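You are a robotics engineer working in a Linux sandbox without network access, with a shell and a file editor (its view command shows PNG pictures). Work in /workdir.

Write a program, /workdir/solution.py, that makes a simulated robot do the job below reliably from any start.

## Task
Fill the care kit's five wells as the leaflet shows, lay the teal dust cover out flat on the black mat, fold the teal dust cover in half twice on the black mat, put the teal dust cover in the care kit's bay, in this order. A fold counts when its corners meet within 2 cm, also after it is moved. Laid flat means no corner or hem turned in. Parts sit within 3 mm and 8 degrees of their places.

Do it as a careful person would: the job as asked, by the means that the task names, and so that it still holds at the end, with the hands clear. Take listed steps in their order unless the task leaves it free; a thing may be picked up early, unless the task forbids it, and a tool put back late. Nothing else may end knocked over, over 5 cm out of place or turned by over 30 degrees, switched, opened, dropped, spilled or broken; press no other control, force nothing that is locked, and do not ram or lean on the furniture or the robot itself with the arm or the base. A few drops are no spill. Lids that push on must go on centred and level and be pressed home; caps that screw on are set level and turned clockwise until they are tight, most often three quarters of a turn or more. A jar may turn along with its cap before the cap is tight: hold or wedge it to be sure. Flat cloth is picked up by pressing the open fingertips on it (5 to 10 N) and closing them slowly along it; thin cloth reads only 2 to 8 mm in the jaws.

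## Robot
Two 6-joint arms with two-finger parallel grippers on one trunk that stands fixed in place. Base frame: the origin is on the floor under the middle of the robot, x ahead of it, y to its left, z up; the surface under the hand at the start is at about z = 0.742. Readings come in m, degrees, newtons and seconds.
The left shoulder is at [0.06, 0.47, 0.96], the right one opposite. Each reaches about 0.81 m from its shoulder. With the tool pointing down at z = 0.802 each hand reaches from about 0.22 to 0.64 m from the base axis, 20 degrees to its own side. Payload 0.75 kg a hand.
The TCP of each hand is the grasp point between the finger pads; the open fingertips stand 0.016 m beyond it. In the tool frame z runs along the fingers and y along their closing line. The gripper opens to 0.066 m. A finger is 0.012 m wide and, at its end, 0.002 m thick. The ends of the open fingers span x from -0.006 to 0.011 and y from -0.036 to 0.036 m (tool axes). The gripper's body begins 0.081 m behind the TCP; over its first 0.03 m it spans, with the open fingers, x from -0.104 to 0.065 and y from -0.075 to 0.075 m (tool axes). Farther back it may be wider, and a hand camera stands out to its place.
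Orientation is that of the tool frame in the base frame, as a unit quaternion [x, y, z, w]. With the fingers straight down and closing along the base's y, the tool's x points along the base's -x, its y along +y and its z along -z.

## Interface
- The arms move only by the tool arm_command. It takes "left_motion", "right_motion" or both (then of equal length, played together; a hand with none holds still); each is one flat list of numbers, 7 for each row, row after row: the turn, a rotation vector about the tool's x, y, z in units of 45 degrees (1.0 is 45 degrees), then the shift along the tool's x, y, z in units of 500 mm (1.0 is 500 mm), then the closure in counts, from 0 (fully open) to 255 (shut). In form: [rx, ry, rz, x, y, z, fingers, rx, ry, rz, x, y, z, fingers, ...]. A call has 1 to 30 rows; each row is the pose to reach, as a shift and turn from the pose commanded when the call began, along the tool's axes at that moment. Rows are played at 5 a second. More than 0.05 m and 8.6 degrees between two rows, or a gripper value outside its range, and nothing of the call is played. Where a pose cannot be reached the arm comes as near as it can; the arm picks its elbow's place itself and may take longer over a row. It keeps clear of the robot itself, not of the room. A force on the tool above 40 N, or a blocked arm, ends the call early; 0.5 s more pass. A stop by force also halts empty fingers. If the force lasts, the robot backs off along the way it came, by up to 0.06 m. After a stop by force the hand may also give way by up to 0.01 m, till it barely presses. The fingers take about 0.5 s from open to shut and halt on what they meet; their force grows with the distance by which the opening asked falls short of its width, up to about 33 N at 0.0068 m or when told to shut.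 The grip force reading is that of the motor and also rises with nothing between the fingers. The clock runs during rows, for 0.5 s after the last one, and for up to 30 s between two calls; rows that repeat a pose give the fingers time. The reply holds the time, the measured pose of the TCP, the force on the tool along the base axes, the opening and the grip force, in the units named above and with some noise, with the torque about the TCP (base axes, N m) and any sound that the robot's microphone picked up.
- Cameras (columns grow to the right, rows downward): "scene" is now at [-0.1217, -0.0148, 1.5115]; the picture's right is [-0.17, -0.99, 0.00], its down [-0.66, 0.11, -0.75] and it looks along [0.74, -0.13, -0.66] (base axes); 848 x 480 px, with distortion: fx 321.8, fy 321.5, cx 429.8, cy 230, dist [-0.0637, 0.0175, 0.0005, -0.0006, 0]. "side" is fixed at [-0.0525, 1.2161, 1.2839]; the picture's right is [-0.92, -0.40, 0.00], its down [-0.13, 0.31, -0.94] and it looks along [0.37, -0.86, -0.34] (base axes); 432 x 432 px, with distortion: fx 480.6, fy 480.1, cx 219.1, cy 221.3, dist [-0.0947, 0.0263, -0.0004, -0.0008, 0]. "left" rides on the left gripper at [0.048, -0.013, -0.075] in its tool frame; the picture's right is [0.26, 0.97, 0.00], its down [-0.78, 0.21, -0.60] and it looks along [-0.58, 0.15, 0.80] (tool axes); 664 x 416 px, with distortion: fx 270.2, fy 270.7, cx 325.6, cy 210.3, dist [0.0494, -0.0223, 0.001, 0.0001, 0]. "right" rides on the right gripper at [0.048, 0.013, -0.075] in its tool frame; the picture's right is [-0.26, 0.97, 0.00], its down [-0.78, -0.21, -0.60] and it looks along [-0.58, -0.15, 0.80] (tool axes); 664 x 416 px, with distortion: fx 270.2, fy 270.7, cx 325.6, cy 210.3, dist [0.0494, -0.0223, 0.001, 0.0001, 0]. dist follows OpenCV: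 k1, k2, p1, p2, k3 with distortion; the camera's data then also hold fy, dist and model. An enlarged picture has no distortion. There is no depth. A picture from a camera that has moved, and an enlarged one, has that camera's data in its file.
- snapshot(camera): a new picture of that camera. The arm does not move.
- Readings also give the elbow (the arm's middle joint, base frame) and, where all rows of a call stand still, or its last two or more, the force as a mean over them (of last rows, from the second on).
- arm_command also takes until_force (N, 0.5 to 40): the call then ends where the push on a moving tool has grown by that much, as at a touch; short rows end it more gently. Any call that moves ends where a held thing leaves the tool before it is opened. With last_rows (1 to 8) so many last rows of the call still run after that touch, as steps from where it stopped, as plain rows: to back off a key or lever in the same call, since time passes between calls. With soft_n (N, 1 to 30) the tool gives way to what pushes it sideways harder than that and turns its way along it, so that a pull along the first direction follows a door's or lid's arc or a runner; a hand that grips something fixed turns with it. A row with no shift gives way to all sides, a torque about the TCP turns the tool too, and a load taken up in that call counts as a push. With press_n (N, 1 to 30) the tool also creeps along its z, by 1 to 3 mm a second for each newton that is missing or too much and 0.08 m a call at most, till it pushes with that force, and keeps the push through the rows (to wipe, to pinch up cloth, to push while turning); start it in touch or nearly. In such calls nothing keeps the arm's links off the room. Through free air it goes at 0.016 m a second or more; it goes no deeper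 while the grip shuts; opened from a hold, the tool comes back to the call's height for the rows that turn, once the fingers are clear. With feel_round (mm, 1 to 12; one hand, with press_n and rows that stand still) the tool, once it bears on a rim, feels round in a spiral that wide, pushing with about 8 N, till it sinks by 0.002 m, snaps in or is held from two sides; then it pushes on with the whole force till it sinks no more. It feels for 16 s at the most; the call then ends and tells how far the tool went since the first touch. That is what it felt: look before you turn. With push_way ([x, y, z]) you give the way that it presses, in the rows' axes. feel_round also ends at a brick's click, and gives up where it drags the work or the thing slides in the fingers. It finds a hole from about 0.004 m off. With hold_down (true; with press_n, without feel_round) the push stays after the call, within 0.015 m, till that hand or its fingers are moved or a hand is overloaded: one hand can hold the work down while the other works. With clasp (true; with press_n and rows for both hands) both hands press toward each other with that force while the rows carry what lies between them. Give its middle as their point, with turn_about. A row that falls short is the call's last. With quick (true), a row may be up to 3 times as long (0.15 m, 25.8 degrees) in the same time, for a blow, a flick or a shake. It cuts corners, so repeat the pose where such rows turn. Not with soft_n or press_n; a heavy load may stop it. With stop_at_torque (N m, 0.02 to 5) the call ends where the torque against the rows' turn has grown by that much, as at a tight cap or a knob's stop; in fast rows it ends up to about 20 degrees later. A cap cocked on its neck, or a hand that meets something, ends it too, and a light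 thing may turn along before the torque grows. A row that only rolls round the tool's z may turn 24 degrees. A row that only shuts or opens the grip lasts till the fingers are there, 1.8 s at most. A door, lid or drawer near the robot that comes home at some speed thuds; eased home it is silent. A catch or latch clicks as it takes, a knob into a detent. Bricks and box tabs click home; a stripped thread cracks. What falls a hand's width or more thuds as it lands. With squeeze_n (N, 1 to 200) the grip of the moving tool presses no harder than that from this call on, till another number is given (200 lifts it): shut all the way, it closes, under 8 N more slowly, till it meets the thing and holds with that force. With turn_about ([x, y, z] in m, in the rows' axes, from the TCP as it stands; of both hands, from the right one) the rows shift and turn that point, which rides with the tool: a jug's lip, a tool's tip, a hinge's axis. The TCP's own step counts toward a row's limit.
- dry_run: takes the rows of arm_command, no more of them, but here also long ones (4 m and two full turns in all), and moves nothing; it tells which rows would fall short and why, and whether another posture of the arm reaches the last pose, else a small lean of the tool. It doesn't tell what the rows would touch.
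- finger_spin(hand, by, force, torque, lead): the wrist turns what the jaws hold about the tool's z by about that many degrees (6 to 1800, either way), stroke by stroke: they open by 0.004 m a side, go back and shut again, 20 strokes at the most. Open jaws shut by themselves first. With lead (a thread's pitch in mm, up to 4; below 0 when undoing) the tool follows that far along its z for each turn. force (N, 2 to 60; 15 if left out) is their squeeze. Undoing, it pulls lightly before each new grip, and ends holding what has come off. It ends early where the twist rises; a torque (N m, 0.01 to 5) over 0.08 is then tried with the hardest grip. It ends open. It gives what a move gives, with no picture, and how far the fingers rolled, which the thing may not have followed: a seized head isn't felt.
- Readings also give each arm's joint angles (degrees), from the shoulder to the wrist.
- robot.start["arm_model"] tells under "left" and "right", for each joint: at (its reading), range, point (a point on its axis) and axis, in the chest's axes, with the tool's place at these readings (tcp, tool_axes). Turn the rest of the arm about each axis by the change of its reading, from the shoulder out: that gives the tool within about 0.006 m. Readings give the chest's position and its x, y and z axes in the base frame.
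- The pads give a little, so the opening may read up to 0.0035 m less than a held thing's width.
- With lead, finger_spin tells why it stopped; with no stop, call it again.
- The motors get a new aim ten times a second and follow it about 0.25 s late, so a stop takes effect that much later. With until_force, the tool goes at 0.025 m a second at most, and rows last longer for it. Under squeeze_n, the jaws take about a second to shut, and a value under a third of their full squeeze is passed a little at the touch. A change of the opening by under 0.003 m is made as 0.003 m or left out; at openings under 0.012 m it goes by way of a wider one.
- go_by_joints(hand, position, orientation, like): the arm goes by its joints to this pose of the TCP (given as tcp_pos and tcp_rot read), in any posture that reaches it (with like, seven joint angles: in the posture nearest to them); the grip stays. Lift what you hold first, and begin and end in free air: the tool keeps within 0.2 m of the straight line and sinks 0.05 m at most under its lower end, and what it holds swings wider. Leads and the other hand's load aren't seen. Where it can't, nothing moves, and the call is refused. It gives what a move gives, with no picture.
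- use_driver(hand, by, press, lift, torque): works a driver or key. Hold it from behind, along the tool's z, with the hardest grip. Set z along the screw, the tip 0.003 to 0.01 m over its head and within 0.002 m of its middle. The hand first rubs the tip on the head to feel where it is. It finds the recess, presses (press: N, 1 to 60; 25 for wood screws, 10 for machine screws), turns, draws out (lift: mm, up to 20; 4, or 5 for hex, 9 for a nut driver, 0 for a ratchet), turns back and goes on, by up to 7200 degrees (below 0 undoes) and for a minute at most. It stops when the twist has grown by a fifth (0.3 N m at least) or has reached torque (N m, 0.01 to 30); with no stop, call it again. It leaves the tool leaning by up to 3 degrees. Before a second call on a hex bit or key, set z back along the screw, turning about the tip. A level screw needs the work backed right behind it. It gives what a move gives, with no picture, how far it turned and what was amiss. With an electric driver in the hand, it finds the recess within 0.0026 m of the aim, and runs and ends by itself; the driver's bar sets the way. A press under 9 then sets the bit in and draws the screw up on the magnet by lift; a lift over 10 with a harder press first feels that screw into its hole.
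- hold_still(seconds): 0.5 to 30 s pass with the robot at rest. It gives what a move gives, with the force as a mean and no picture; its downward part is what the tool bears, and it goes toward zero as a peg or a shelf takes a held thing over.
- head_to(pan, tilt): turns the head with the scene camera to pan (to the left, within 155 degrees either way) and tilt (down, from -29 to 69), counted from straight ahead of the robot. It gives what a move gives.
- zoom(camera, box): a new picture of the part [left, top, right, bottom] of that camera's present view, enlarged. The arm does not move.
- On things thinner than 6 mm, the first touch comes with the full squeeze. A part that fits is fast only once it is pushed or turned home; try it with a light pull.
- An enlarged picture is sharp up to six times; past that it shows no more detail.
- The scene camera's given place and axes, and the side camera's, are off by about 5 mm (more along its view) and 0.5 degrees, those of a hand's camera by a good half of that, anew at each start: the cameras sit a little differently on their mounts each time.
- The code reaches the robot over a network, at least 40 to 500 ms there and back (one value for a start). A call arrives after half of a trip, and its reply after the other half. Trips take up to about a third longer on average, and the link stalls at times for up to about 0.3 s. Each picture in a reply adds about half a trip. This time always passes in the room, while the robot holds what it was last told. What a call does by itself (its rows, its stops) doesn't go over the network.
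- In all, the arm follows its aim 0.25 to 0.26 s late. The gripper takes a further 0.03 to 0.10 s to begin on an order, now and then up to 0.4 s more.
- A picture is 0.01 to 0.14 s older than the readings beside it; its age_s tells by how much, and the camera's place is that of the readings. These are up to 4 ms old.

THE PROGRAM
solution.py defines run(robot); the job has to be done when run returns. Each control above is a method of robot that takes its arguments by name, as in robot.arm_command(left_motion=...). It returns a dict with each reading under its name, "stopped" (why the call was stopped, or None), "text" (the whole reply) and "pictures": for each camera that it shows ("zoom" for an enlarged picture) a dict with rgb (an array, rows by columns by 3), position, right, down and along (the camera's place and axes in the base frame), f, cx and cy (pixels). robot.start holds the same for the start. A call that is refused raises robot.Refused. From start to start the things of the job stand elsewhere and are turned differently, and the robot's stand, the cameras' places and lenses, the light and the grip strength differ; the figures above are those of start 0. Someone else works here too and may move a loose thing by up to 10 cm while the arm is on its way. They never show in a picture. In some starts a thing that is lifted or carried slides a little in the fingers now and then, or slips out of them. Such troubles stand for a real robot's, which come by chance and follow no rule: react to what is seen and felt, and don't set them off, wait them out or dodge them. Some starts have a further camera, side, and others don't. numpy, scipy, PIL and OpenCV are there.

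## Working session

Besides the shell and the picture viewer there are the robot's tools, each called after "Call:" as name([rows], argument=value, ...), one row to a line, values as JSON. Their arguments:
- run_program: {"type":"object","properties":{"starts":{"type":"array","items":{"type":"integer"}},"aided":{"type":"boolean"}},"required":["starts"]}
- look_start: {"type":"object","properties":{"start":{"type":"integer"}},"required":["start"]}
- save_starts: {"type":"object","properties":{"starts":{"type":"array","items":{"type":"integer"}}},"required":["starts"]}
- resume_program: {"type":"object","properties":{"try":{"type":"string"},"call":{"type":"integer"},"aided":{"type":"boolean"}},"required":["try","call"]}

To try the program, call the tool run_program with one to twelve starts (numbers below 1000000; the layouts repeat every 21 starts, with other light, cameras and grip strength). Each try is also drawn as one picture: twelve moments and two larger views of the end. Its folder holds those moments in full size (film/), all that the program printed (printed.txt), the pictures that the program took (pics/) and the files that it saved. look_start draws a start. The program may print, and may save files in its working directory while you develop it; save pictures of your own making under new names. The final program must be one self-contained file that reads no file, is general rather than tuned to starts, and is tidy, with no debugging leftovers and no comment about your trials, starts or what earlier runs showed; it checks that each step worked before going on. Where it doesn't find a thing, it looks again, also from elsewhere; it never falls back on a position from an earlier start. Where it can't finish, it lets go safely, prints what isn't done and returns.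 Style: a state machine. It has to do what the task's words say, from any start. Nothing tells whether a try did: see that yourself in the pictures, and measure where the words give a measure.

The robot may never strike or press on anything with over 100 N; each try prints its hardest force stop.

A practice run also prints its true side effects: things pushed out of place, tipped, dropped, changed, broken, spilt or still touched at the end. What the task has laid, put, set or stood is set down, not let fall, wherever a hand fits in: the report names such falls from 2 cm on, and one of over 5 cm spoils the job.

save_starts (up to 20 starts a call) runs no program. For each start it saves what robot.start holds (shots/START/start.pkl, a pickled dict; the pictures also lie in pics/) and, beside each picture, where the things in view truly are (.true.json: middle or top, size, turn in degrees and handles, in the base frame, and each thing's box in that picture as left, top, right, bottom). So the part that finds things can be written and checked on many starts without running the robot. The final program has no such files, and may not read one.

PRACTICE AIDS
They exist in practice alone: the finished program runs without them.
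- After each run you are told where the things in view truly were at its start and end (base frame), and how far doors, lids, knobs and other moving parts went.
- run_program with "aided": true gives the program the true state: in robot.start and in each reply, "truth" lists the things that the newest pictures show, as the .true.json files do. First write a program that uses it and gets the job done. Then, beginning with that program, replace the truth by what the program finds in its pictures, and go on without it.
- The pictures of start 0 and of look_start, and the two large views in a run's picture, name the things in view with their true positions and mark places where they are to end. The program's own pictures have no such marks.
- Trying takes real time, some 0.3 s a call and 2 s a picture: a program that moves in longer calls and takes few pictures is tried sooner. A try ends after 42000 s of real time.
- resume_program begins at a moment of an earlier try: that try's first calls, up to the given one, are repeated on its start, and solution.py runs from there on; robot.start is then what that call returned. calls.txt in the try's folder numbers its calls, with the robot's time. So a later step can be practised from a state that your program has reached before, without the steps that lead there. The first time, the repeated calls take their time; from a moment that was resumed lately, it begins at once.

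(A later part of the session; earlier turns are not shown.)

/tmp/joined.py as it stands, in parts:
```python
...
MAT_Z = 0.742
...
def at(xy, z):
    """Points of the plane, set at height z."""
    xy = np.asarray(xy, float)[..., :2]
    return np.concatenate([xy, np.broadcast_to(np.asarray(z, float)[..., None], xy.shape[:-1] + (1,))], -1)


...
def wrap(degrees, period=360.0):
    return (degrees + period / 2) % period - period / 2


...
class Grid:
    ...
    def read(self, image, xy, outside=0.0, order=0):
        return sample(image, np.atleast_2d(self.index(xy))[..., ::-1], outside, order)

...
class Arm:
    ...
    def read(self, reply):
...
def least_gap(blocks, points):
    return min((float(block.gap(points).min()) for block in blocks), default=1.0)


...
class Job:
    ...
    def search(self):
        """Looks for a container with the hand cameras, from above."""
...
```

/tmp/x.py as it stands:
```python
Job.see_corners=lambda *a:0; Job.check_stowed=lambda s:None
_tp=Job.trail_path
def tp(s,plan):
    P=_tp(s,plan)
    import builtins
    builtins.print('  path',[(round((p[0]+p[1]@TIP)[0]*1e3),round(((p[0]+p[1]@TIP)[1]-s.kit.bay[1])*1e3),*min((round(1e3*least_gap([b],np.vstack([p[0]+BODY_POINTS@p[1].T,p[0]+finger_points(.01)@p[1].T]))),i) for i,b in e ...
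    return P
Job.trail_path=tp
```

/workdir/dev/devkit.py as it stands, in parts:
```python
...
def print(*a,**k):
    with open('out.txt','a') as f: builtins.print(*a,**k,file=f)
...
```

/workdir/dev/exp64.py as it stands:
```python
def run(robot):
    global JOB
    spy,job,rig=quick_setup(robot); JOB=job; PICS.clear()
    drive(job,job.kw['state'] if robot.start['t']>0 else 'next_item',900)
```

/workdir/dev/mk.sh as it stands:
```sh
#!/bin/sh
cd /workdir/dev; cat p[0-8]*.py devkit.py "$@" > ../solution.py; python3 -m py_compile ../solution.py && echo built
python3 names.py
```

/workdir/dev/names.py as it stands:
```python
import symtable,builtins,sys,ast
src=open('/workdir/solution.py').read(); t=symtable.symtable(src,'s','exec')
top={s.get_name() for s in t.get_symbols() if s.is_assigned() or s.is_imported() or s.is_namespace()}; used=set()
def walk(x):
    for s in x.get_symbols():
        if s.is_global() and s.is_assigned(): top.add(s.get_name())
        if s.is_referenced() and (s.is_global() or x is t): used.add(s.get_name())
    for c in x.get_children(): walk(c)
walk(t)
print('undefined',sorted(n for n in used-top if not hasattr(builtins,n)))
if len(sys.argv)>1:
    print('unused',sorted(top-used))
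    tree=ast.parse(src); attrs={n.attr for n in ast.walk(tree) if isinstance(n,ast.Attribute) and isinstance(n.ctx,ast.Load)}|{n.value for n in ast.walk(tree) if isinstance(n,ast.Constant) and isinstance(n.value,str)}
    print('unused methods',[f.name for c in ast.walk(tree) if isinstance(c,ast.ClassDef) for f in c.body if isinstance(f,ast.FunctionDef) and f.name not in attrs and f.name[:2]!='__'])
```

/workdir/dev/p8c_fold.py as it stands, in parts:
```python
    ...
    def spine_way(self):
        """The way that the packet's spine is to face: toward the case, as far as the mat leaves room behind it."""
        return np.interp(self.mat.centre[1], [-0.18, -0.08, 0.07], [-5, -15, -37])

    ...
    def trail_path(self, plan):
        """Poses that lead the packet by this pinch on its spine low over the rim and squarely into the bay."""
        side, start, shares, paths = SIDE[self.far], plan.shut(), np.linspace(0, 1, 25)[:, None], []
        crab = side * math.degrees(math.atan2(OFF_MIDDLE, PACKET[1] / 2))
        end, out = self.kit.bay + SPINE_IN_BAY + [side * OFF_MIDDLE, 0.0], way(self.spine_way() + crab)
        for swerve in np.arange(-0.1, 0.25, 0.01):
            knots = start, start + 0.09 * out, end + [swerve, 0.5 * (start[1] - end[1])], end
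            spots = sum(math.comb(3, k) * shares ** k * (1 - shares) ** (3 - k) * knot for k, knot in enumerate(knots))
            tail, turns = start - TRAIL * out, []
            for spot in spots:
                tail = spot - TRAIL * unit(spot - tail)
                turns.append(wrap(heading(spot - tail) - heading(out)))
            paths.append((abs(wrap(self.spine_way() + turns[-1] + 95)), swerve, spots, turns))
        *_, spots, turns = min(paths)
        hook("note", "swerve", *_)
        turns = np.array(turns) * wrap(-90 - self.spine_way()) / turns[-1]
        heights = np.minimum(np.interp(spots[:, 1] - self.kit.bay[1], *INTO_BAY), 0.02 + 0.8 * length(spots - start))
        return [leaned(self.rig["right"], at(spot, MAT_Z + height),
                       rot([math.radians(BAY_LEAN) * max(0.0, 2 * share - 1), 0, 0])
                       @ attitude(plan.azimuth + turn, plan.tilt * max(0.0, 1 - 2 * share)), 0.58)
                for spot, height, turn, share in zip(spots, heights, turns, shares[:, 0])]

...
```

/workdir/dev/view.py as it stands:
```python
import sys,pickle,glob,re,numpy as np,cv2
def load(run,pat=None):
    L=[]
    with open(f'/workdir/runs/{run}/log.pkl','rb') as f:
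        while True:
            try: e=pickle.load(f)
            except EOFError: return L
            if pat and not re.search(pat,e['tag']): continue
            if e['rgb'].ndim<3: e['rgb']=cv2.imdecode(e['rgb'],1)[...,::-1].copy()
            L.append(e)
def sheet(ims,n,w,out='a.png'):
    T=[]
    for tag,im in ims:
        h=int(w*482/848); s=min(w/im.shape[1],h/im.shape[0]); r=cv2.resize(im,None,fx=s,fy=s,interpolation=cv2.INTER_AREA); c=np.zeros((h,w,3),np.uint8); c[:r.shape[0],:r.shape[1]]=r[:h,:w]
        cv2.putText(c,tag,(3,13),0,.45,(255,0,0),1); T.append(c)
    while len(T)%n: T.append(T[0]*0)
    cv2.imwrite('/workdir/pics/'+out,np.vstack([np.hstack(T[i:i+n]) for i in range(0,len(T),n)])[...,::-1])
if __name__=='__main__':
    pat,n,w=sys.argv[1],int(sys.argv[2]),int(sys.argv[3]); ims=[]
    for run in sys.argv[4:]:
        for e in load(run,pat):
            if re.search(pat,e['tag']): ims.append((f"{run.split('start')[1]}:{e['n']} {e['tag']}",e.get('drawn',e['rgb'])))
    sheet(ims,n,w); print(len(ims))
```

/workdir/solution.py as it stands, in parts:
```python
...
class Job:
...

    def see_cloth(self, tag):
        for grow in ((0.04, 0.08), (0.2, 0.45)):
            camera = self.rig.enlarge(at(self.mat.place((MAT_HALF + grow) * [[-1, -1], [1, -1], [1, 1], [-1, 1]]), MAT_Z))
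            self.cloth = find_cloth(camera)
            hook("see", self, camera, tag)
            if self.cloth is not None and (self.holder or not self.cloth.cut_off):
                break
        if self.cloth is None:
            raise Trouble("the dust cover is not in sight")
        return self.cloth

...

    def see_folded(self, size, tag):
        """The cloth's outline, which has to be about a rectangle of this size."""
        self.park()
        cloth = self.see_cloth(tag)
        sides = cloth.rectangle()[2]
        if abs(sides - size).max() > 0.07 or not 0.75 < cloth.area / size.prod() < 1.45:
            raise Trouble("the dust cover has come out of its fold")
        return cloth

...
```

```bash
cd /workdir/dev; python3 - <<'E'
s=open('p8c_fold.py').read()
s=s.replace('''            paths.append((abs(wrap(self.spine_way() + turns[-1] + 95)), swerve, spots, turns))''','''            crowding = max(0.0, 0.11 - least_gap(self.leaflet, at(spots, MAT_Z)))
            paths.append((abs(wrap(self.spine_way() + turns[-1] + 95)) + 3000 * crowding, swerve, spots, turns))''')
open('p8c_fold.py','w').write(s)
E
echo "_st=Job.stow
def st(s):
    s.leaflet=s.blocks[6:]; return _st(s)
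Job.stow=st" >> /tmp/x.py; python3 mock52.py "[2,4]" "$(cat /tmp/x.py)" | grep  "path\|===\|stow \|swerve" | cut -c1-330; ./mk.sh hooksm.py exp64.py
```

```text
===== 2 -0.18 [ 0.4753 -0.1775]
   ('swerve', np.float64(2.3864738982804283), np.float64(0.23999999999999985))
  path [(490, 547, 148, 6), (512, 534, 126, 6), (535, 511, 102, 6), (557, 479, 77, 6), (577, 438, 58, 6), (593, 390, 41, 6), (604, 334, 25, 6), (608, 273, 14, 6), (604, 207, 22, 6), (591, 136, 78, 6), (565, 61, 119, 2), (527, -16, 94, 4), (475, -96, 43, 4)]
   ('swerve', np.float64(4.295064588459752), np.float64(0.21999999999999983))
  path [(481, 518, 157, 6), (503, 505, 135, 6), (525, 483, 111, 6), (547, 452, 87, 6), (566, 413, 64, 6), (582, 367, 42, 6), (592, 314, 25, 6), (597, 256, 21, 6), (593, 193, 39, 6), (581, 125, 90, 6), (558, 54, 112, 2), (523, -20, 90, 4), (475, -96, 43, 4)]
   stow t160 g-8 b100 l str 0.411 q5 1.52 ln 0 r str 0.573 q5 0.70 ln 35
===== 4 -0.08 [ 0.4824 -0.0839]
   ('swerve', np.float64(2.291750422402856), np.float64(0.23999999999999985))
  path [(497, 443, 141, 6), (517, 428, 120, 6), (539, 406, 96, 6), (560, 377, 72, 6), (579, 343, 53, 6), (595, 303, 39, 6), (605, 258, 29, 6), (609, 208, 21, 6), (605, 153, 53, 6), (591, 95, 97, 6), (565, 34, 113, 2), (527, -30, 93, 4), (475, -96, 43, 4)]
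   ('swerve', np.float64(4.09764639021472), np.float64(0.22999999999999984))
  path [(483, 415, 155, 6), (504, 401, 133, 6), (525, 380, 109, 6), (547, 352, 84, 6), (567, 320, 61, 6), (583, 281, 40, 6), (594, 239, 23, 6), (600, 191, 33, 6), (597, 140, 64, 6), (584, 85, 107, 6), (561, 27, 108, 2), (525, -33, 91, 4), (475, -96, 43, 4)]
   stow t157 g10 b100 l str 0.409 q5 1.55 ln 0 r str 0.579 q5 0.64 ln 29
built
undefined []
```

```bash
cd /workdir/dev; sed -e "s/len(sys.argv)>3 and s0==sys.argv\[3\] and print(.*\]\]); s0==/s0=='stow' and print(' G',[min((round(1e3*hand_gap(job.rig['right'].true_chain(r['right'])[:2],.03,[b])),i) for i,b in enumerate(job.blocks) if i) for r in m.trace[k0::4]]); s0==/" mock52.py > mock53.py; python3 mock53.py "[1,2]" "$(cat /tmp/x.py)" | grep  " G " | cut -c1-600
```

```text
 G [(287, 4), (238, 4), (224, 4), (177, 7), (145, 7), (139, 1), (56, 1), (30, 1), (16, 1), (14, 1), (12, 1), (12, 1), (27, 1), (69, 1), (61, 6), (77, 6), (104, 6), (127, 2), (126, 1), (104, 1), (81, 1), (127, 1)]
 G [(203, 4), (193, 2), (176, 7), (141, 7), (147, 6), (134, 1), (52, 1), (25, 1), (9, 1), (0, 1), (-8, 1), (-7, 1), (11, 1), (65, 1), (82, 6), (50, 6), (27, 6), (21, 6), (33, 6), (76, 6), (120, 6), (102, 2), (86, 4), (60, 4), (44, 4), (78, 4)]
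```

Call:
run_program(starts=[0,1,2,3,4,5,6,8,10,11,13,15], aided=true)

```text
start 0: the program ran to its end; ended at 979 s after 488 calls; force stops 4, the hardest at 62 N; side effects: kit oil on the floor; picture: runs/134_start0/film.png
truly, at the start (base frame, m): small grease tub middle [0.309, 0.429, 0.764], turned 64.0 degrees; oil dropper bottle middle [0.455, 0.404, 0.789], turned -153.0 degrees; spare tap tube middle [0.472, 0.466, 0.784], turned -106.0 degrees; push grease gun middle [0.605, 0.455, 0.789], turned 47.0 degrees; fuse vial middle [0.557, 0.459, 0.768], turned -100.0 degrees; teal dust cover middle [0.506, 0.051, 0.767], its own corners [[0.529, 0.1, 0.743], [0.612, 0.043, 0.744], [0.464, 0.088, 0.779], [0.361, 0.024, 0.743]], 18% lying open; black mat top [0.48, 0.12, 0.742], turned -90.0 degrees; care kit's bay top [0.515, -0.275, 0.744], turned -90.0 degrees; care kit case middle [0.482, -0.275, 0.757], turned -90.0 degrees
truly, at the end (base frame, m): small grease tub middle [0.332, -0.19, 0.768], turned -27.0 degrees; oil dropper bottle middle [0.371, -0.083, 0.017], turned 74.0 degrees; spare tap tube middle [0.332, -0.286, 0.788], turned 164.0 degrees; push grease gun middle [0.331, -0.326, 0.793], turned -14.0 degrees; fuse vial middle [0.331, -0.368, 0.772], turned -160.0 degrees; teal dust cover middle [0.518, -0.287, 0.748], its own corners [[0.443, -0.198, 0.753], [0.444, -0.185, 0.753], [0.439, -0.183, 0.749], [0.439, -0.184, 0.747]], 26% lying open; black mat top [0.48, 0.12, 0.742], turned -90.0 degrees; care kit's bay top [0.517, -0.279, 0.744], turned -91.0 degrees

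start 1: the program ran to its end; ended at 905 s after 423 calls; force stops 0; side effects: none; picture: runs/134_start1/film.png
truly, at the start (base frame, m): small grease tub middle [0.551, 0.331, 0.765], turned -171.0 degrees; oil dropper bottle middle [0.507, 0.396, 0.789], turned 150.0 degrees; spare tap tube middle [0.313, 0.494, 0.784], turned -66.0 degrees; push grease gun middle [0.388, 0.386, 0.789], turned -175.0 degrees; fuse vial middle [0.573, 0.502, 0.768], turned -5.0 degrees; teal dust cover middle [0.497, 0.06, 0.762], its own corners [[0.512, 0.115, 0.743], [0.608, 0.097, 0.743], [0.414, 0.062, 0.754], [0.345, 0.026, 0.743]], 21% lying open; black mat top [0.48, 0.07, 0.742], turned -90.0 degrees; care kit's bay top [0.515, -0.325, 0.744], turned -90.0 degrees; care kit case middle [0.482, -0.325, 0.757], turned -90.0 degrees
truly, at the end (base frame, m): small grease tub middle [0.331, -0.239, 0.768], turned 114.0 degrees; oil dropper bottle middle [0.33, -0.292, 0.793], turned -164.0 degrees; spare tap tube middle [0.331, -0.334, 0.788], turned -97.0 degrees; push grease gun middle [0.332, -0.375, 0.793], turned 78.0 degrees; fuse vial middle [0.332, -0.417, 0.772], turned -5.0 degrees; teal dust cover middle [0.486, 0.122, 0.747], its own corners [[0.427, 0.351, 0.741], [0.561, 0.294, 0.747], [0.612, -0.092, 0.752], [0.301, -0.058, 0.743]], 79% lying open; black mat top [0.48, 0.07, 0.742], turned -90.0 degrees; care kit's bay top [0.516, -0.325, 0.744], turned -90.0 degrees; care kit case middle [0.483, -0.325, 0.757], turned -90.0 degrees; care kit leaflet middle [0.819, 0.191, 0.873], turned -93.0 degrees

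start 2: the program ran to its end; ended at 905 s after 403 calls; force stops 0; side effects: kit cover is still touched; picture: runs/134_start2/film.png
truly, at the start (base frame, m): small grease tub middle [0.314, 0.096, 0.764], turned -86.0 degrees; oil dropper bottle middle [0.376, 0.255, 0.789], turned -178.0 degrees; spare tap tube middle [0.378, 0.164, 0.784], turned -102.0 degrees; push grease gun middle [0.469, 0.33, 0.789], turned 18.0 degrees; fuse vial middle [0.549, 0.128, 0.768], turned 152.0 degrees; teal dust cover middle [0.489, -0.123, 0.767], its own corners [[0.524, -0.077, 0.743], [0.592, -0.155, 0.743], [0.504, -0.099, 0.806], [0.324, -0.089, 0.743]], 21% lying open; black mat top [0.48, -0.18, 0.742], turned -90.0 degrees; care kit's bay top [0.515, -0.575, 0.744], turned -90.0 degrees; care kit case middle [0.482, -0.575, 0.757], turned -90.0 degrees; care kit leaflet middle [0.801, -0.129, 0.873], turned -92.0 degrees
truly, at the end (base frame, m): small grease tub middle [0.335, -0.494, 0.768], turned 154.0 degrees; oil dropper bottle middle [0.334, -0.545, 0.793], turned 17.0 degrees; spare tap tube middle [0.334, -0.589, 0.788], turned -102.0 degrees; push grease gun middle [0.334, -0.63, 0.793], turned -162.0 degrees; fuse vial middle [0.334, -0.672, 0.772], turned 121.0 degrees; teal dust cover middle [0.492, -0.284, 0.81], its own corners [[0.466, -0.434, 0.931], [0.538, -0.3, 0.816], [0.418, -0.166, 0.743], [0.474, -0.171, 0.743]], 26% lying open; black mat top [0.48, -0.18, 0.742], turned -90.0 degrees; care kit's bay top [0.519, -0.581, 0.744], turned -90.0 degrees; care kit case middle [0.486, -0.581, 0.757], turned -90.0 degrees; care kit leaflet middle [0.801, -0.129, 0.873], turned -92.0 degrees

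start 3: the program ran to its end; ended at 907 s after 432 calls; force stops 0; side effects: none; picture: runs/134_start3/film.png
truly, at the start (base frame, m): small grease tub middle [0.44, 0.466, 0.764], turned 74.0 degrees; oil dropper bottle middle [0.327, 0.223, 0.789], turned 61.0 degrees; spare tap tube middle [0.359, 0.294, 0.784], turned -77.0 degrees; push grease gun middle [0.532, 0.251, 0.789], turned 36.0 degrees; fuse vial middle [0.407, 0.275, 0.768], turned -98.0 degrees; teal dust cover middle [0.46, -0.152, 0.767], its own corners [[0.502, -0.112, 0.743], [0.579, -0.156, 0.743], [0.43, -0.1, 0.767], [0.304, -0.143, 0.743]], 20% lying open; black mat top [0.48, -0.08, 0.742], turned -90.0 degrees; care kit's bay top [0.515, -0.475, 0.744], turned -90.0 degrees
truly, at the end (base frame, m): small grease tub middle [0.331, -0.389, 0.768], turned -30.0 degrees; oil dropper bottle middle [0.331, -0.442, 0.793], turned 46.0 degrees; spare tap tube middle [0.331, -0.483, 0.788], turned -95.0 degrees; push grease gun middle [0.331, -0.525, 0.793], turned 6.0 degrees; fuse vial middle [0.331, -0.566, 0.772], turned -153.0 degrees; teal dust cover middle [0.457, -0.07, 0.744], its own corners [[0.3, -0.283, 0.745], [0.606, -0.288, 0.754], [0.613, 0.134, 0.761], [0.329, 0.113, 0.766]], 93% lying open; black mat top [0.48, -0.08, 0.742], turned -90.0 degrees; care kit's bay top [0.515, -0.475, 0.744], turned -90.0 degrees; care kit case middle [0.482, -0.475, 0.757], turned -90.0 degrees; care kit leaflet middle [0.795, 0.004, 0.873], turned -91.0 degrees

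start 4: the program ran to its end; ended at 909 s after 382 calls; force stops 0; side effects: none; picture: runs/134_start4/film.png
truly, at the start (base frame, m): small grease tub middle [0.618, 0.352, 0.764], turned -72.0 degrees; oil dropper bottle middle [0.356, 0.219, 0.789], turned 28.0 degrees; spare tap tube middle [0.398, 0.281, 0.784], turned -112.0 degrees; push grease gun middle [0.501, 0.252, 0.789], turned -107.0 degrees; fuse vial middle [0.628, 0.201, 0.768], turned 5.0 degrees; teal dust cover middle [0.516, -0.122, 0.766], its own corners [[0.553, -0.078, 0.743], [0.619, -0.152, 0.745], [0.474, -0.091, 0.777], [0.375, -0.097, 0.743]], 18% lying open; black mat top [0.48, -0.08, 0.742], turned -90.0 degrees; care kit's bay top [0.515, -0.475, 0.744], turned -90.0 degrees
truly, at the end (base frame, m): small grease tub middle [0.33, -0.389, 0.768], turned -162.0 degrees; oil dropper bottle middle [0.331, -0.44, 0.793], turned 13.0 degrees; spare tap tube middle [0.331, -0.484, 0.788], turned -128.0 degrees; push grease gun middle [0.331, -0.525, 0.793], turned -136.0 degrees; fuse vial middle [0.331, -0.567, 0.772], turned -25.0 degrees; teal dust cover middle [0.496, -0.095, 0.746], its own corners [[0.401, -0.319, 0.774], [0.577, -0.271, 0.745], [0.571, 0.127, 0.744], [0.326, 0.098, 0.744]], 73% lying open; black mat top [0.48, -0.08, 0.742], turned -90.0 degrees; care kit's bay top [0.515, -0.475, 0.744], turned -90.0 degrees; care kit case middle [0.482, -0.475, 0.757], turned -90.0 degrees; care kit leaflet middle [0.805, -0.076, 0.873], turned -93.0 degrees

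start 5: the program ran to its end; ended at 923 s after 465 calls; force stops 0; side effects: none; picture: runs/134_start5/film.png
truly, at the start (base frame, m): small grease tub middle [0.421, 0.277, 0.764], turned -158.0 degrees; oil dropper bottle middle [0.341, 0.247, 0.789], turned -169.0 degrees; spare tap tube middle [0.401, 0.357, 0.784], turned -85.0 degrees; push grease gun middle [0.429, 0.191, 0.789], turned 27.0 degrees; fuse vial middle [0.29, 0.202, 0.768], turned -23.0 degrees; teal dust cover middle [0.522, -0.07, 0.766], its own corners [[0.559, -0.017, 0.743], [0.627, -0.089, 0.743], [0.496, -0.043, 0.797], [0.359, -0.088, 0.743]], 21% lying open; black mat top [0.48, -0.08, 0.742], turned -90.0 degrees; care kit's bay top [0.515, -0.475, 0.744], turned -90.0 degrees; care kit case middle [0.482, -0.475, 0.757], turned -90.0 degrees
truly, at the end (base frame, m): small grease tub middle [0.329, -0.388, 0.768], turned 123.0 degrees; oil dropper bottle middle [0.331, -0.44, 0.793], turned -168.0 degrees; spare tap tube middle [0.331, -0.484, 0.788], turned -120.0 degrees; push grease gun middle [0.33, -0.524, 0.793], turned 3.0 degrees; fuse vial middle [0.33, -0.566, 0.772], turned -37.0 degrees; teal dust cover middle [0.422, -0.013, 0.746], its own corners [[0.345, 0.094, 0.747], [0.357, 0.08, 0.76], [0.352, 0.083, 0.745], [0.343, 0.087, 0.745]], 26% lying open; black mat top [0.48, -0.08, 0.742], turned -90.0 degrees; care kit's bay top [0.515, -0.475, 0.744], turned -90.0 degrees; care kit case middle [0.482, -0.475, 0.757], turned -90.0 degrees

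start 6: the program ran to its end; ended at 906 s after 459 calls; force stops 0; side effects: kit cover is still touched; picture: runs/134_start6/film.png
truly, at the start (base frame, m): small grease tub middle [0.476, 0.448, 0.764], turned -158.0 degrees; oil dropper bottle middle [0.375, 0.445, 0.789], turned -63.0 degrees; spare tap tube middle [0.349, 0.532, 0.784], turned -112.0 degrees; push grease gun middle [0.523, 0.556, 0.789], turned 86.0 degrees; fuse vial middle [0.319, 0.467, 0.768], turned -177.0 degrees; teal dust cover middle [0.497, 0.111, 0.766], its own corners [[0.535, 0.154, 0.743], [0.608, 0.08, 0.745], [0.532, 0.127, 0.809], [0.351, 0.154, 0.743]], 18% lying open; black mat top [0.48, 0.12, 0.742], turned -90.0 degrees; care kit's bay top [0.515, -0.275, 0.744], turned -90.0 degrees; care kit case middle [0.482, -0.275, 0.757], turned -90.0 degrees
truly, at the end (base frame, m): small grease tub middle [0.333, -0.19, 0.768], turned 126.0 degrees; oil dropper bottle middle [0.333, -0.241, 0.793], turned -109.0 degrees; spare tap tube middle [0.333, -0.284, 0.788], turned -158.0 degrees; push grease gun middle [0.412, 0.451, 0.754], turned 85.0 degrees; fuse vial middle [0.332, -0.367, 0.772], turned 78.0 degrees; teal dust cover middle [0.477, 0.153, 0.752], its own corners [[0.33, 0.229, 0.747], [0.549, 0.384, 0.806], [0.339, 0.072, 0.8], [0.563, -0.067, 0.743]], 52% lying open; black mat top [0.48, 0.12, 0.742], turned -90.0 degrees; care kit's bay top [0.517, -0.277, 0.744], turned -90.0 degrees; care kit leaflet middle [0.824, 0.252, 0.873], turned -76.0 degrees; care kit case middle [0.484, -0.277, 0.757], turned -90.0 degrees

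start 8: the program ran to its end; ended at 907 s after 418 calls; force stops 0; side effects: none; picture: runs/134_start8/film.png
truly, at the start (base frame, m): small grease tub middle [0.52, 0.424, 0.764], turned 115.0 degrees; oil dropper bottle middle [0.527, 0.607, 0.789], turned 139.0 degrees; spare tap tube middle [0.408, 0.506, 0.784], turned -101.0 degrees; push grease gun middle [0.63, 0.427, 0.789], turned -6.0 degrees; fuse vial middle [0.553, 0.512, 0.768], turned 47.0 degrees; teal dust cover middle [0.485, 0.129, 0.768], its own corners [[0.519, 0.183, 0.743], [0.6, 0.113, 0.743], [0.461, 0.187, 0.775], [0.324, 0.165, 0.743]], 23% lying open; black mat top [0.48, 0.12, 0.742], turned -90.0 degrees; care kit's bay top [0.515, -0.275, 0.744], turned -90.0 degrees; care kit case middle [0.482, -0.275, 0.757], turned -90.0 degrees
truly, at the end (base frame, m): small grease tub middle [0.332, -0.191, 0.768], turned 39.0 degrees; oil dropper bottle middle [0.331, -0.242, 0.793], turned 83.0 degrees; spare tap tube middle [0.331, -0.286, 0.788], turned -125.0 degrees; push grease gun middle [0.331, -0.326, 0.793], turned -66.0 degrees; fuse vial middle [0.331, -0.368, 0.772], turned -5.0 degrees; teal dust cover middle [0.463, 0.14, 0.744], its own corners [[0.324, 0.365, 0.743], [0.63, 0.344, 0.754], [0.608, -0.076, 0.752], [0.302, -0.068, 0.748]], 96% lying open; black mat top [0.48, 0.12, 0.742], turned -90.0 degrees; care kit's bay top [0.516, -0.277, 0.744], turned -90.0 degrees; care kit case middle [0.483, -0.277, 0.757], turned -90.0 degrees

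start 10: the program ran to its end; ended at 822 s after 393 calls; force stops 0; side effects: none; picture: runs/134_start10/film.png
truly, at the start (base frame, m): small grease tub middle [0.395, 0.421, 0.764], turned -59.0 degrees; oil dropper bottle middle [0.548, 0.208, 0.789], turned -84.0 degrees; spare tap tube middle [0.321, 0.266, 0.784], turned -54.0 degrees; push grease gun middle [0.402, 0.249, 0.789], turned 126.0 degrees; fuse vial middle [0.3, 0.203, 0.768], turned -14.0 degrees; teal dust cover middle [0.534, -0.094, 0.767], its own corners [[0.539, -0.053, 0.748], [0.649, -0.088, 0.743], [0.49, -0.056, 0.779], [0.368, -0.116, 0.743]], 20% lying open; black mat top [0.48, -0.08, 0.742], turned -90.0 degrees; care kit's bay top [0.515, -0.475, 0.744], turned -90.0 degrees; care kit case middle [0.482, -0.475, 0.757], turned -90.0 degrees
truly, at the end (base frame, m): small grease tub middle [0.331, -0.39, 0.768], turned -163.0 degrees; oil dropper bottle middle [0.332, -0.441, 0.793], turned -99.0 degrees; spare tap tube middle [0.331, -0.485, 0.788], turned -68.0 degrees; push grease gun middle [0.33, -0.526, 0.793], turned 95.0 degrees; fuse vial middle [0.331, -0.567, 0.772], turned -30.0 degrees; teal dust cover middle [0.499, -0.482, 0.747], its own corners [[0.568, -0.371, 0.75], [0.565, -0.369, 0.75], [0.56, -0.37, 0.756], [0.559, -0.378, 0.759]], 26% lying open; black mat top [0.48, -0.08, 0.742], turned -90.0 degrees; care kit's bay top [0.516, -0.477, 0.744], turned -90.0 degrees; care kit case middle [0.483, -0.477, 0.757], turned -90.0 degrees

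start 11: the program ran to its end; ended at 985 s after 474 calls; force stops 0; side effects: none; picture: runs/134_start11/film.png
truly, at the start (base frame, m): small grease tub middle [0.707, 0.328, 0.764], turned -119.0 degrees; oil dropper bottle middle [0.485, 0.231, 0.789], turned -80.0 degrees; spare tap tube middle [0.289, 0.318, 0.784], turned -93.0 degrees; push grease gun middle [0.511, 0.304, 0.789], turned 8.0 degrees; fuse vial middle [0.359, 0.369, 0.768], turned -63.0 degrees; teal dust cover middle [0.508, -0.102, 0.765], its own corners [[0.541, -0.051, 0.743], [0.619, -0.117, 0.745], [0.497, -0.064, 0.794], [0.35, -0.084, 0.743]], 20% lying open; black mat top [0.48, -0.08, 0.742], turned -90.0 degrees; care kit's bay top [0.515, -0.475, 0.744], turned -90.0 degrees
truly, at the end (base frame, m): small grease tub middle [0.334, -0.394, 0.768], turned 150.0 degrees; oil dropper bottle middle [0.333, -0.446, 0.793], turned -66.0 degrees; spare tap tube middle [0.333, -0.489, 0.788], turned -107.0 degrees; push grease gun middle [0.332, -0.53, 0.793], turned -38.0 degrees; fuse vial middle [0.332, -0.572, 0.772], turned -109.0 degrees; teal dust cover middle [0.506, -0.49, 0.748], its own corners [[0.561, -0.375, 0.751], [0.559, -0.391, 0.752], [0.579, -0.379, 0.745], [0.576, -0.377, 0.747]], 27% lying open; black mat top [0.48, -0.08, 0.742], turned -90.0 degrees; care kit's bay top [0.518, -0.482, 0.744], turned -90.0 degrees; care kit case middle [0.485, -0.482, 0.757], turned -90.0 degrees; care kit leaflet middle [0.869, -0.044, 0.873], turned -94.0 degrees

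start 13: the program ran to its end; ended at 915 s after 439 calls; force stops 0; side effects: none; picture: runs/134_start13/film.png
truly, at the start (base frame, m): small grease tub middle [0.448, 0.451, 0.764], turned -99.0 degrees; oil dropper bottle middle [0.595, 0.437, 0.789], turned -134.0 degrees; spare tap tube middle [0.376, 0.465, 0.784], turned -88.0 degrees; push grease gun middle [0.296, 0.527, 0.789], turned -120.0 degrees; fuse vial middle [0.546, 0.397, 0.768], turned -160.0 degrees; teal dust cover middle [0.494, 0.182, 0.765], its own corners [[0.528, 0.222, 0.743], [0.587, 0.145, 0.747], [0.503, 0.224, 0.805], [0.339, 0.209, 0.743]], 19% lying open; black mat top [0.48, 0.12, 0.742], turned -90.0 degrees; care kit's bay top [0.515, -0.275, 0.744], turned -90.0 degrees; care kit case middle [0.482, -0.275, 0.757], turned -90.0 degrees
truly, at the end (base frame, m): small grease tub middle [0.33, -0.19, 0.768], turned -174.0 degrees; oil dropper bottle middle [0.329, -0.241, 0.793], turned 167.0 degrees; spare tap tube middle [0.33, -0.284, 0.788], turned -118.0 degrees; push grease gun middle [0.33, -0.325, 0.793], turned 164.0 degrees; fuse vial middle [0.331, -0.368, 0.772], turned 154.0 degrees; teal dust cover middle [0.485, 0.172, 0.746], its own corners [[0.551, -0.098, 0.759], [0.325, 0.078, 0.763], [0.559, 0.418, 0.741], [0.356, 0.282, 0.743]], 57% lying open; black mat top [0.48, 0.12, 0.742], turned -90.0 degrees; care kit's bay top [0.515, -0.275, 0.744], turned -90.0 degrees; care kit case middle [0.482, -0.275, 0.757], turned -90.0 degrees; care kit leaflet middle [0.825, 0.293, 0.873], turned -77.0 degrees

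start 15: the program ran to its end; ended at 910 s after 401 calls; force stops 0; side effects: kit cover is still touched; picture: runs/134_start15/film.png
truly, at the start (base frame, m): small grease tub middle [0.478, 0.512, 0.764], turned -47.0 degrees; oil dropper bottle middle [0.58, 0.491, 0.789], turned 86.0 degrees; spare tap tube middle [0.395, 0.416, 0.784], turned -75.0 degrees; push grease gun middle [0.324, 0.458, 0.789], turned -50.0 degrees; fuse vial middle [0.472, 0.428, 0.768], turned 49.0 degrees; teal dust cover middle [0.471, 0.042, 0.766], its own corners [[0.495, 0.092, 0.743], [0.583, 0.058, 0.743], [0.425, 0.012, 0.779], [0.32, -0.015, 0.743]], 20% lying open; black mat top [0.48, 0.12, 0.742], turned -90.0 degrees; care kit's bay top [0.515, -0.275, 0.744], turned -90.0 degrees; care kit case middle [0.482, -0.275, 0.757], turned -90.0 degrees
truly, at the end (base frame, m): small grease tub middle [0.333, -0.189, 0.768], turned -78.0 degrees; oil dropper bottle middle [0.333, -0.241, 0.793], turned -35.0 degrees; spare tap tube middle [0.332, -0.285, 0.788], turned -150.0 degrees; push grease gun middle [0.331, -0.326, 0.793], turned -49.0 degrees; fuse vial middle [0.331, -0.367, 0.772], turned 49.0 degrees; teal dust cover middle [0.487, -0.221, 0.836], its own corners [[0.473, -0.321, 0.925], [0.516, -0.303, 0.905], [0.419, -0.123, 0.743], [0.504, -0.123, 0.745]], 26% lying open; black mat top [0.48, 0.12, 0.742], turned -90.0 degrees; care kit's bay top [0.517, -0.278, 0.744], turned -91.0 degrees; care kit case middle [0.484, -0.278, 0.757], turned -91.0 degrees
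```

```bash
cd /workdir/dev; cat > sq.py <<'E'
import sys,glob,re
for d in sorted(glob.glob('/workdir/runs/%s_*'%sys.argv[1]),key=lambda d:int(d.split('start')[1])):
    o=[]; 
    for l in open(d+'/out.txt'):
        w=l.split()
        if l.startswith('== STATE'):
            if w[2] in('next_item','plan_item','grasp','deliver','set_down','insert','inspect','take_tail','bare_hem','take_spine','check_fold','check_stowed'):
                if w[2]=='inspect' and not any(x.startswith('@') for x in o): o.append('@'+w[5])
                continue
            o.append(dict(pick_up='P',trail='T',lay_out='L',smooth='S',fold_once='F1@'+w[5],fold_twice='F2').get(w[2],w[2]))
        elif l.startswith(('F TROUBLE','F SLIP','F CRASH')): o.append('['+l[2:].strip()[:70]+']')
        elif l.startswith(('F mat','F bay')): o.append(w[1]+' '+re.search(r'GAP (\d+) plan (\d+)',l).expand(r'\1/\2'))
        elif l.startswith('F seen'): o.append('seen '+w[2])
        elif 'missed the dust' in l: o.append('miss')
        elif l.startswith(('Not done','The care')): o.append(l.strip())
    print(d.split('start')[1],':',' '.join(o))
E
python3 sq.py 134
```

```text
0 : [SLIP deliver the load slipped out of the fingers] recover_item search [TROUBLE search the oil bottle is not in sight] recover_item search [TROUBLE search the oil bottle is not in sight] recover_item @300 P T L L S F1@455 F2 mat 16/13 seen 14 stow bay 22/16 seen 19 unfold T L L S F1@797 F2 mat 13/12 seen 14 stow bay 16/16 seen 16 report Not done: the oil bottle is not in its well.
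1 : @282 P T L L S F1@445 F2 mat 37/36 seen 37 unfold T L L L [SLIP lay_out the load slipped out of the fingers] recover_cloth T L L L
2 : search @294 P T L L L S F1@517 F2 mat 17/15 seen 12 stow bay 27/25 seen 28 unfold T P T P T P T
3 : @260 P T L L S F1@403 F2 mat 36/36 seen 34 unfold T L L L L L P T L L
4 : @333 P T L L S F1@496 F2 mat 21/11 seen 20 unfold T L L L L
5 : @256 P T L L L S F1@450 F2 mat 21/13 seen 29 unfold T L L L S F1@779 F2 mat 23/18 seen 19
6 : [SLIP deliver the load slipped out of the fingers] recover_item [SLIP deliver the load slipped out of the fingers] recover_item [TROUBLE grasp the grease gun does not stand as it did] recover_item @389 P T L L S F1@540 F2 mat 8/7 seen 10 stow bay 35/35 seen 20 unfold T L P T L
8 : @290 P T L [SLIP lay_out the load slipped out of the fingers] recover_cloth T L L S F1@500 F2 mat 14/13 seen 10 stow bay 39/39 seen 22 unfold T L L L S
10 : @295 P T L L L L L S F1@600 F2 mat 10/9 seen 10 stow bay 15/11 seen 13 report The care kit is packed.
11 : @281 P T [SLIP trail the load slipped out of the fingers] return_cloth recover_cloth L L S F1@436 F2 mat 15/14 seen 11 stow bay 23/22 seen 26 unfold T L L S F1@784 F2 mat 9/7 seen 7 stow bay 24/23 seen 27
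13 : @253 P T L L L L L S S L [SLIP lay_out the load slipped out of the fingers] recover_cloth T L P T L P T L P T L [SLIP lay_out the load slipped out of the fingers] recover_cloth T L
15 : @296 P T L P [TROUBLE pick_up the hand was stopped on its way: out of reach] leave_cloth unfold miss [TROUBLE unfold the fingers missed the dust cover] leave_cloth unfold T L L L S F1@678 F2 mat 15/14 seen 14 stow bay 19/18 seen 17 unfold T
```

```bash
cd /workdir/dev; for s in 0 10; do grep "== STATE" ../runs/134_start$s/out.txt | sed -n '1p;$p'; done; for s in 0 1 2 3 4 5 6 8 10 11 15; do echo "-- $s"; grep -h "^F \(draped\|mat\|regripped\|laid  \|bay\)" ../runs/134_start$s/out.txt | grep -v ridge-wise| sed 's/  */ /g; s/, /,/g' | cut -c3-125; done
```

```text
== STATE next_item 7 t 7 11:37:19
== STATE report 488 t 978 12:16:49
== STATE next_item 7 t 8 11:36:57
== STATE report 393 t 821 12:08:38
-- 0
draped [[2,1,16],[-1,-7,3],[2,6,1],[-3,1,3]] GAP 16 plan 13 top 29 
mat [[4,0,15],[-1,-7,3],[0,6,1],[-3,1,3]] GAP 16 plan 13 top 19 
regripped [[9,-1,16],[-2,-6,3],[-1,6,1],[-5,1,3]] GAP 20 plan 14 top 39 
laid [[11,-2,18],[-2,-5,5],[-3,7,3],[-6,1,5]] GAP 22 plan 17 top 71 from bay [-110,69]
bay [[11,-2,18],[-2,-5,6],[-3,7,3],[-6,1,5]] GAP 22 plan 16 top 40 from bay [-109,69]
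draped [[-1,7,7],[1,0,7],[1,-2,2],[0,-4,4]] GAP 12 plan 12 top 30 
mat [[0,8,7],[1,0,7],[0,-2,2],[0,-5,4]] GAP 13 plan 12 top 21 
regripped [[3,6,8],[-1,1,8],[-1,-2,2],[-1,-5,4]] GAP 12 plan 12 top 21 
laid [[10,2,11],[-3,2,11],[-3,-2,5],[-4,-3,7]] GAP 16 plan 16 top 40 from bay [-77,92]
bay [[10,2,11],[-3,3,11],[-3,-2,5],[-4,-2,7]] GAP 16 plan 16 top 29 from bay [-77,91]
-- 1
draped [[-8,14,8],[-5,6,3],[19,-19,1],[-6,0,1]] GAP 43 plan 42 top 28 
mat [[-5,12,9],[-6,5,4],[16,-18,2],[-6,0,2]] GAP 37 plan 36 top 25 
-- 2
draped [[7,6,1],[-2,3,5],[-3,-5,9],[-3,-4,7]] GAP 16 plan 14 top 26 
mat [[8,5,1],[-2,2,5],[-3,-5,9],[-3,-3,7]] GAP 17 plan 15 top 23 
regripped [[7,6,1],[-3,3,5],[-1,-6,10],[-3,-4,8]] GAP 17 plan 15 top 24 
laid [[-1,13,3],[-3,7,13],[5,-12,11],[0,-9,9]] GAP 28 plan 27 top 36 from bay [41,110]
bay [[-1,13,3],[-3,8,13],[4,-12,11],[0,-8,10]] GAP 27 plan 25 top 28 from bay [44,108]
-- 3
draped [[-5,2,1],[-8,0,4],[23,-6,10],[-10,5,8]] GAP 35 plan 35 top 30 
mat [[-5,2,1],[-9,0,5],[24,-8,10],[-9,5,8]] GAP 36 plan 36 top 25 
-- 4
draped [[5,-1,1],[-3,-3,2],[1,-3,22],[-3,6,5]] GAP 21 plan 11 top 28 
mat [[4,0,1],[-4,-3,2],[4,-3,21],[-4,6,6]] GAP 21 plan 11 top 21 
-- 5
draped [[4,0,1],[-5,-5,1],[5,0,17],[-3,4,9]] GAP 20 plan 11 top 29 
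mat [[3,0,1],[-6,-4,1],[6,-1,18],[-2,4,9]] GAP 21 plan 13 top 22 
draped [[4,-2,2],[-6,-1,2],[8,-4,18],[-6,7,3]] GAP 23 plan 18 top 31 
mat [[3,-2,3],[-6,-1,3],[9,-4,18],[-6,7,5]] GAP 23 plan 18 top 22 
-- 6
draped [[0,3,7],[-2,-4,2],[4,-2,1],[-2,3,3]] GAP 9 plan 7 top 30 
mat [[1,3,7],[-2,-3,2],[4,-1,1],[-2,2,3]] GAP 8 plan 7 top 23 
regripped [[5,3,8],[-3,-3,4],[2,-2,1],[-3,2,4]] GAP 11 plan 10 top 23 
laid [[15,-8,8],[-4,-8,5],[-5,23,3],[-5,-6,4]] GAP 36 plan 36 top 43 from bay [-79,98]
bay [[14,-8,8],[-5,-8,5],[-4,23,3],[-5,-6,4]] GAP 35 plan 35 top 36 from bay [-78,96]
-- 8
draped [[1,1,7],[-3,-7,5],[4,5,1],[-2,2,3]] GAP 15 plan 14 top 26 
mat [[1,0,7],[-2,-7,5],[4,5,1],[-2,2,3]] GAP 14 plan 13 top 20 
regripped [[4,0,7],[-3,-7,5],[2,5,1],[-3,2,3]] GAP 13 plan 13 top 23 
laid [[16,-9,7],[-5,-10,8],[-4,26,3],[-6,-7,3]] GAP 41 plan 40 top 43 from bay [-75,100]
bay [[15,-8,7],[-5,-10,8],[-4,25,3],[-6,-8,3]] GAP 39 plan 39 top 39 from bay [-73,99]
-- 10
draped [[4,-3,1],[0,-3,3],[-2,0,12],[-2,6,5]] GAP 13 plan 11 top 27 
mat [[3,-2,1],[-2,-2,3],[1,-1,11],[-2,5,6]] GAP 10 plan 9 top 16 
regripped [[2,-1,1],[-2,-1,2],[2,-1,12],[-2,4,6]] GAP 11 plan 6 top 23 
laid [[-1,5,8],[-3,2,8],[6,-4,17],[-3,-2,15]] GAP 15 plan 11 top 46 from bay [44,108]
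bay [[-1,5,8],[-3,2,8],[6,-4,17],[-2,-3,14]] GAP 15 plan 11 top 25 from bay [46,105]
-- 11
draped [[8,4,1],[-3,1,3],[-1,-3,8],[-4,-2,6]] GAP 14 plan 13 top 30 
mat [[8,4,1],[-3,1,4],[0,-3,8],[-5,-2,6]] GAP 15 plan 14 top 16 
regripped [[7,5,1],[-4,2,4],[1,-4,8],[-4,-2,7]] GAP 15 plan 14 top 21 
laid [[-1,11,3],[-5,5,9],[12,-8,10],[-5,-7,10]] GAP 24 plan 23 top 44 from bay [38,106]
bay [[-1,11,3],[-6,5,8],[12,-8,9],[-5,-7,10]] GAP 23 plan 22 top 30 from bay [40,104]
draped [[5,-1,1],[-2,-1,2],[1,1,8],[-4,1,7]] GAP 12 plan 10 top 28 
mat [[4,0,1],[-2,-1,1],[2,1,9],[-3,0,7]] GAP 9 plan 7 top 15 
regripped [[4,1,1],[-2,-1,1],[3,0,8],[-4,0,7]] GAP 10 plan 8 top 21 
laid [[-1,11,3],[-4,7,6],[11,-11,11],[-6,-8,9]] GAP 26 plan 25 top 43 from bay [48,104]
bay [[-2,10,3],[-4,7,5],[11,-10,10],[-5,-8,9]] GAP 24 plan 23 top 28 from bay [50,101]
-- 15
draped [[-3,0,17],[3,8,5],[4,-3,3],[-4,-5,5]] GAP 16 plan 14 top 30 
mat [[0,-1,17],[2,8,5],[3,-3,3],[-5,-5,5]] GAP 15 plan 14 top 22 
regripped [[5,-1,14],[0,8,5],[2,-2,4],[-7,-5,6]] GAP 14 plan 14 top 23 
laid [[10,-2,13],[-2,10,7],[-3,-3,9],[-4,-5,12]] GAP 17 plan 16 top 39 from bay [-99,83]
bay [[10,-2,13],[-2,11,7],[-4,-3,9],[-5,-5,12]] GAP 19 plan 18 top 36 from bay [-96,81]
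```

```bash
cd /workdir/dev; cat > final.py <<'E'
import glob,ast,re
src=''.join(open(f).read() for f in sorted(glob.glob('p[0-8]*.py')))
L=src.split('\n'); drop=set()
for n in ast.walk(ast.parse(src)):
    if isinstance(n,ast.Expr) and isinstance(n.value,ast.Call) and getattr(n.value.func,'id','')=='hook': drop|=set(range(n.lineno-1,n.end_lineno))
s='\n'.join(l for i,l in enumerate(L) if i not in drop)
s=re.sub(r'see_cloth\(("\w+"|tag)\)','see_cloth()',s).replace('see_cloth(self, tag)','see_cloth(self)').replace('see_folded(self, size, tag)','see_folded(self, size)')
s=re.sub(r'see_folded\((\w+), "\w+"\)',r'see_folded(\1)',s)
compile(s,'solution.py','exec'); assert 'hook' not in s and not re.search(r'\btag\b',s)
open('/workdir/solution.py','w').write(s); print('final',s.count('\n'),'lines; longest',max(map(len,s.split('\n'))),'prints',s.count('print('))
E
python3 final.py; python3 names.py x; grep -n "print(" ../solution.py | cut -c1-160; python3 view.py 'close' 5 380 134_start0 134_start2 134_start6 134_start8 134_start10 134_start11 134_start15
```

```text
final 2584 lines; longest 141 prints 2
undefined []
unused ['TABLE_EDGE', 'box_points', 'minimize', 'run']
unused methods []
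2558:        print("Not done: " + "; ".join(undone) + "." if undone else "The care kit is packed.")
2582:            print(f"{state}: {trouble}")
9
```

```bash
cd /workdir/dev; python3 view.py '^bay' 3 560 134_start0 134_start2 134_start6 134_start8 134_start10 134_start11 134_start15
```

```text
9
```

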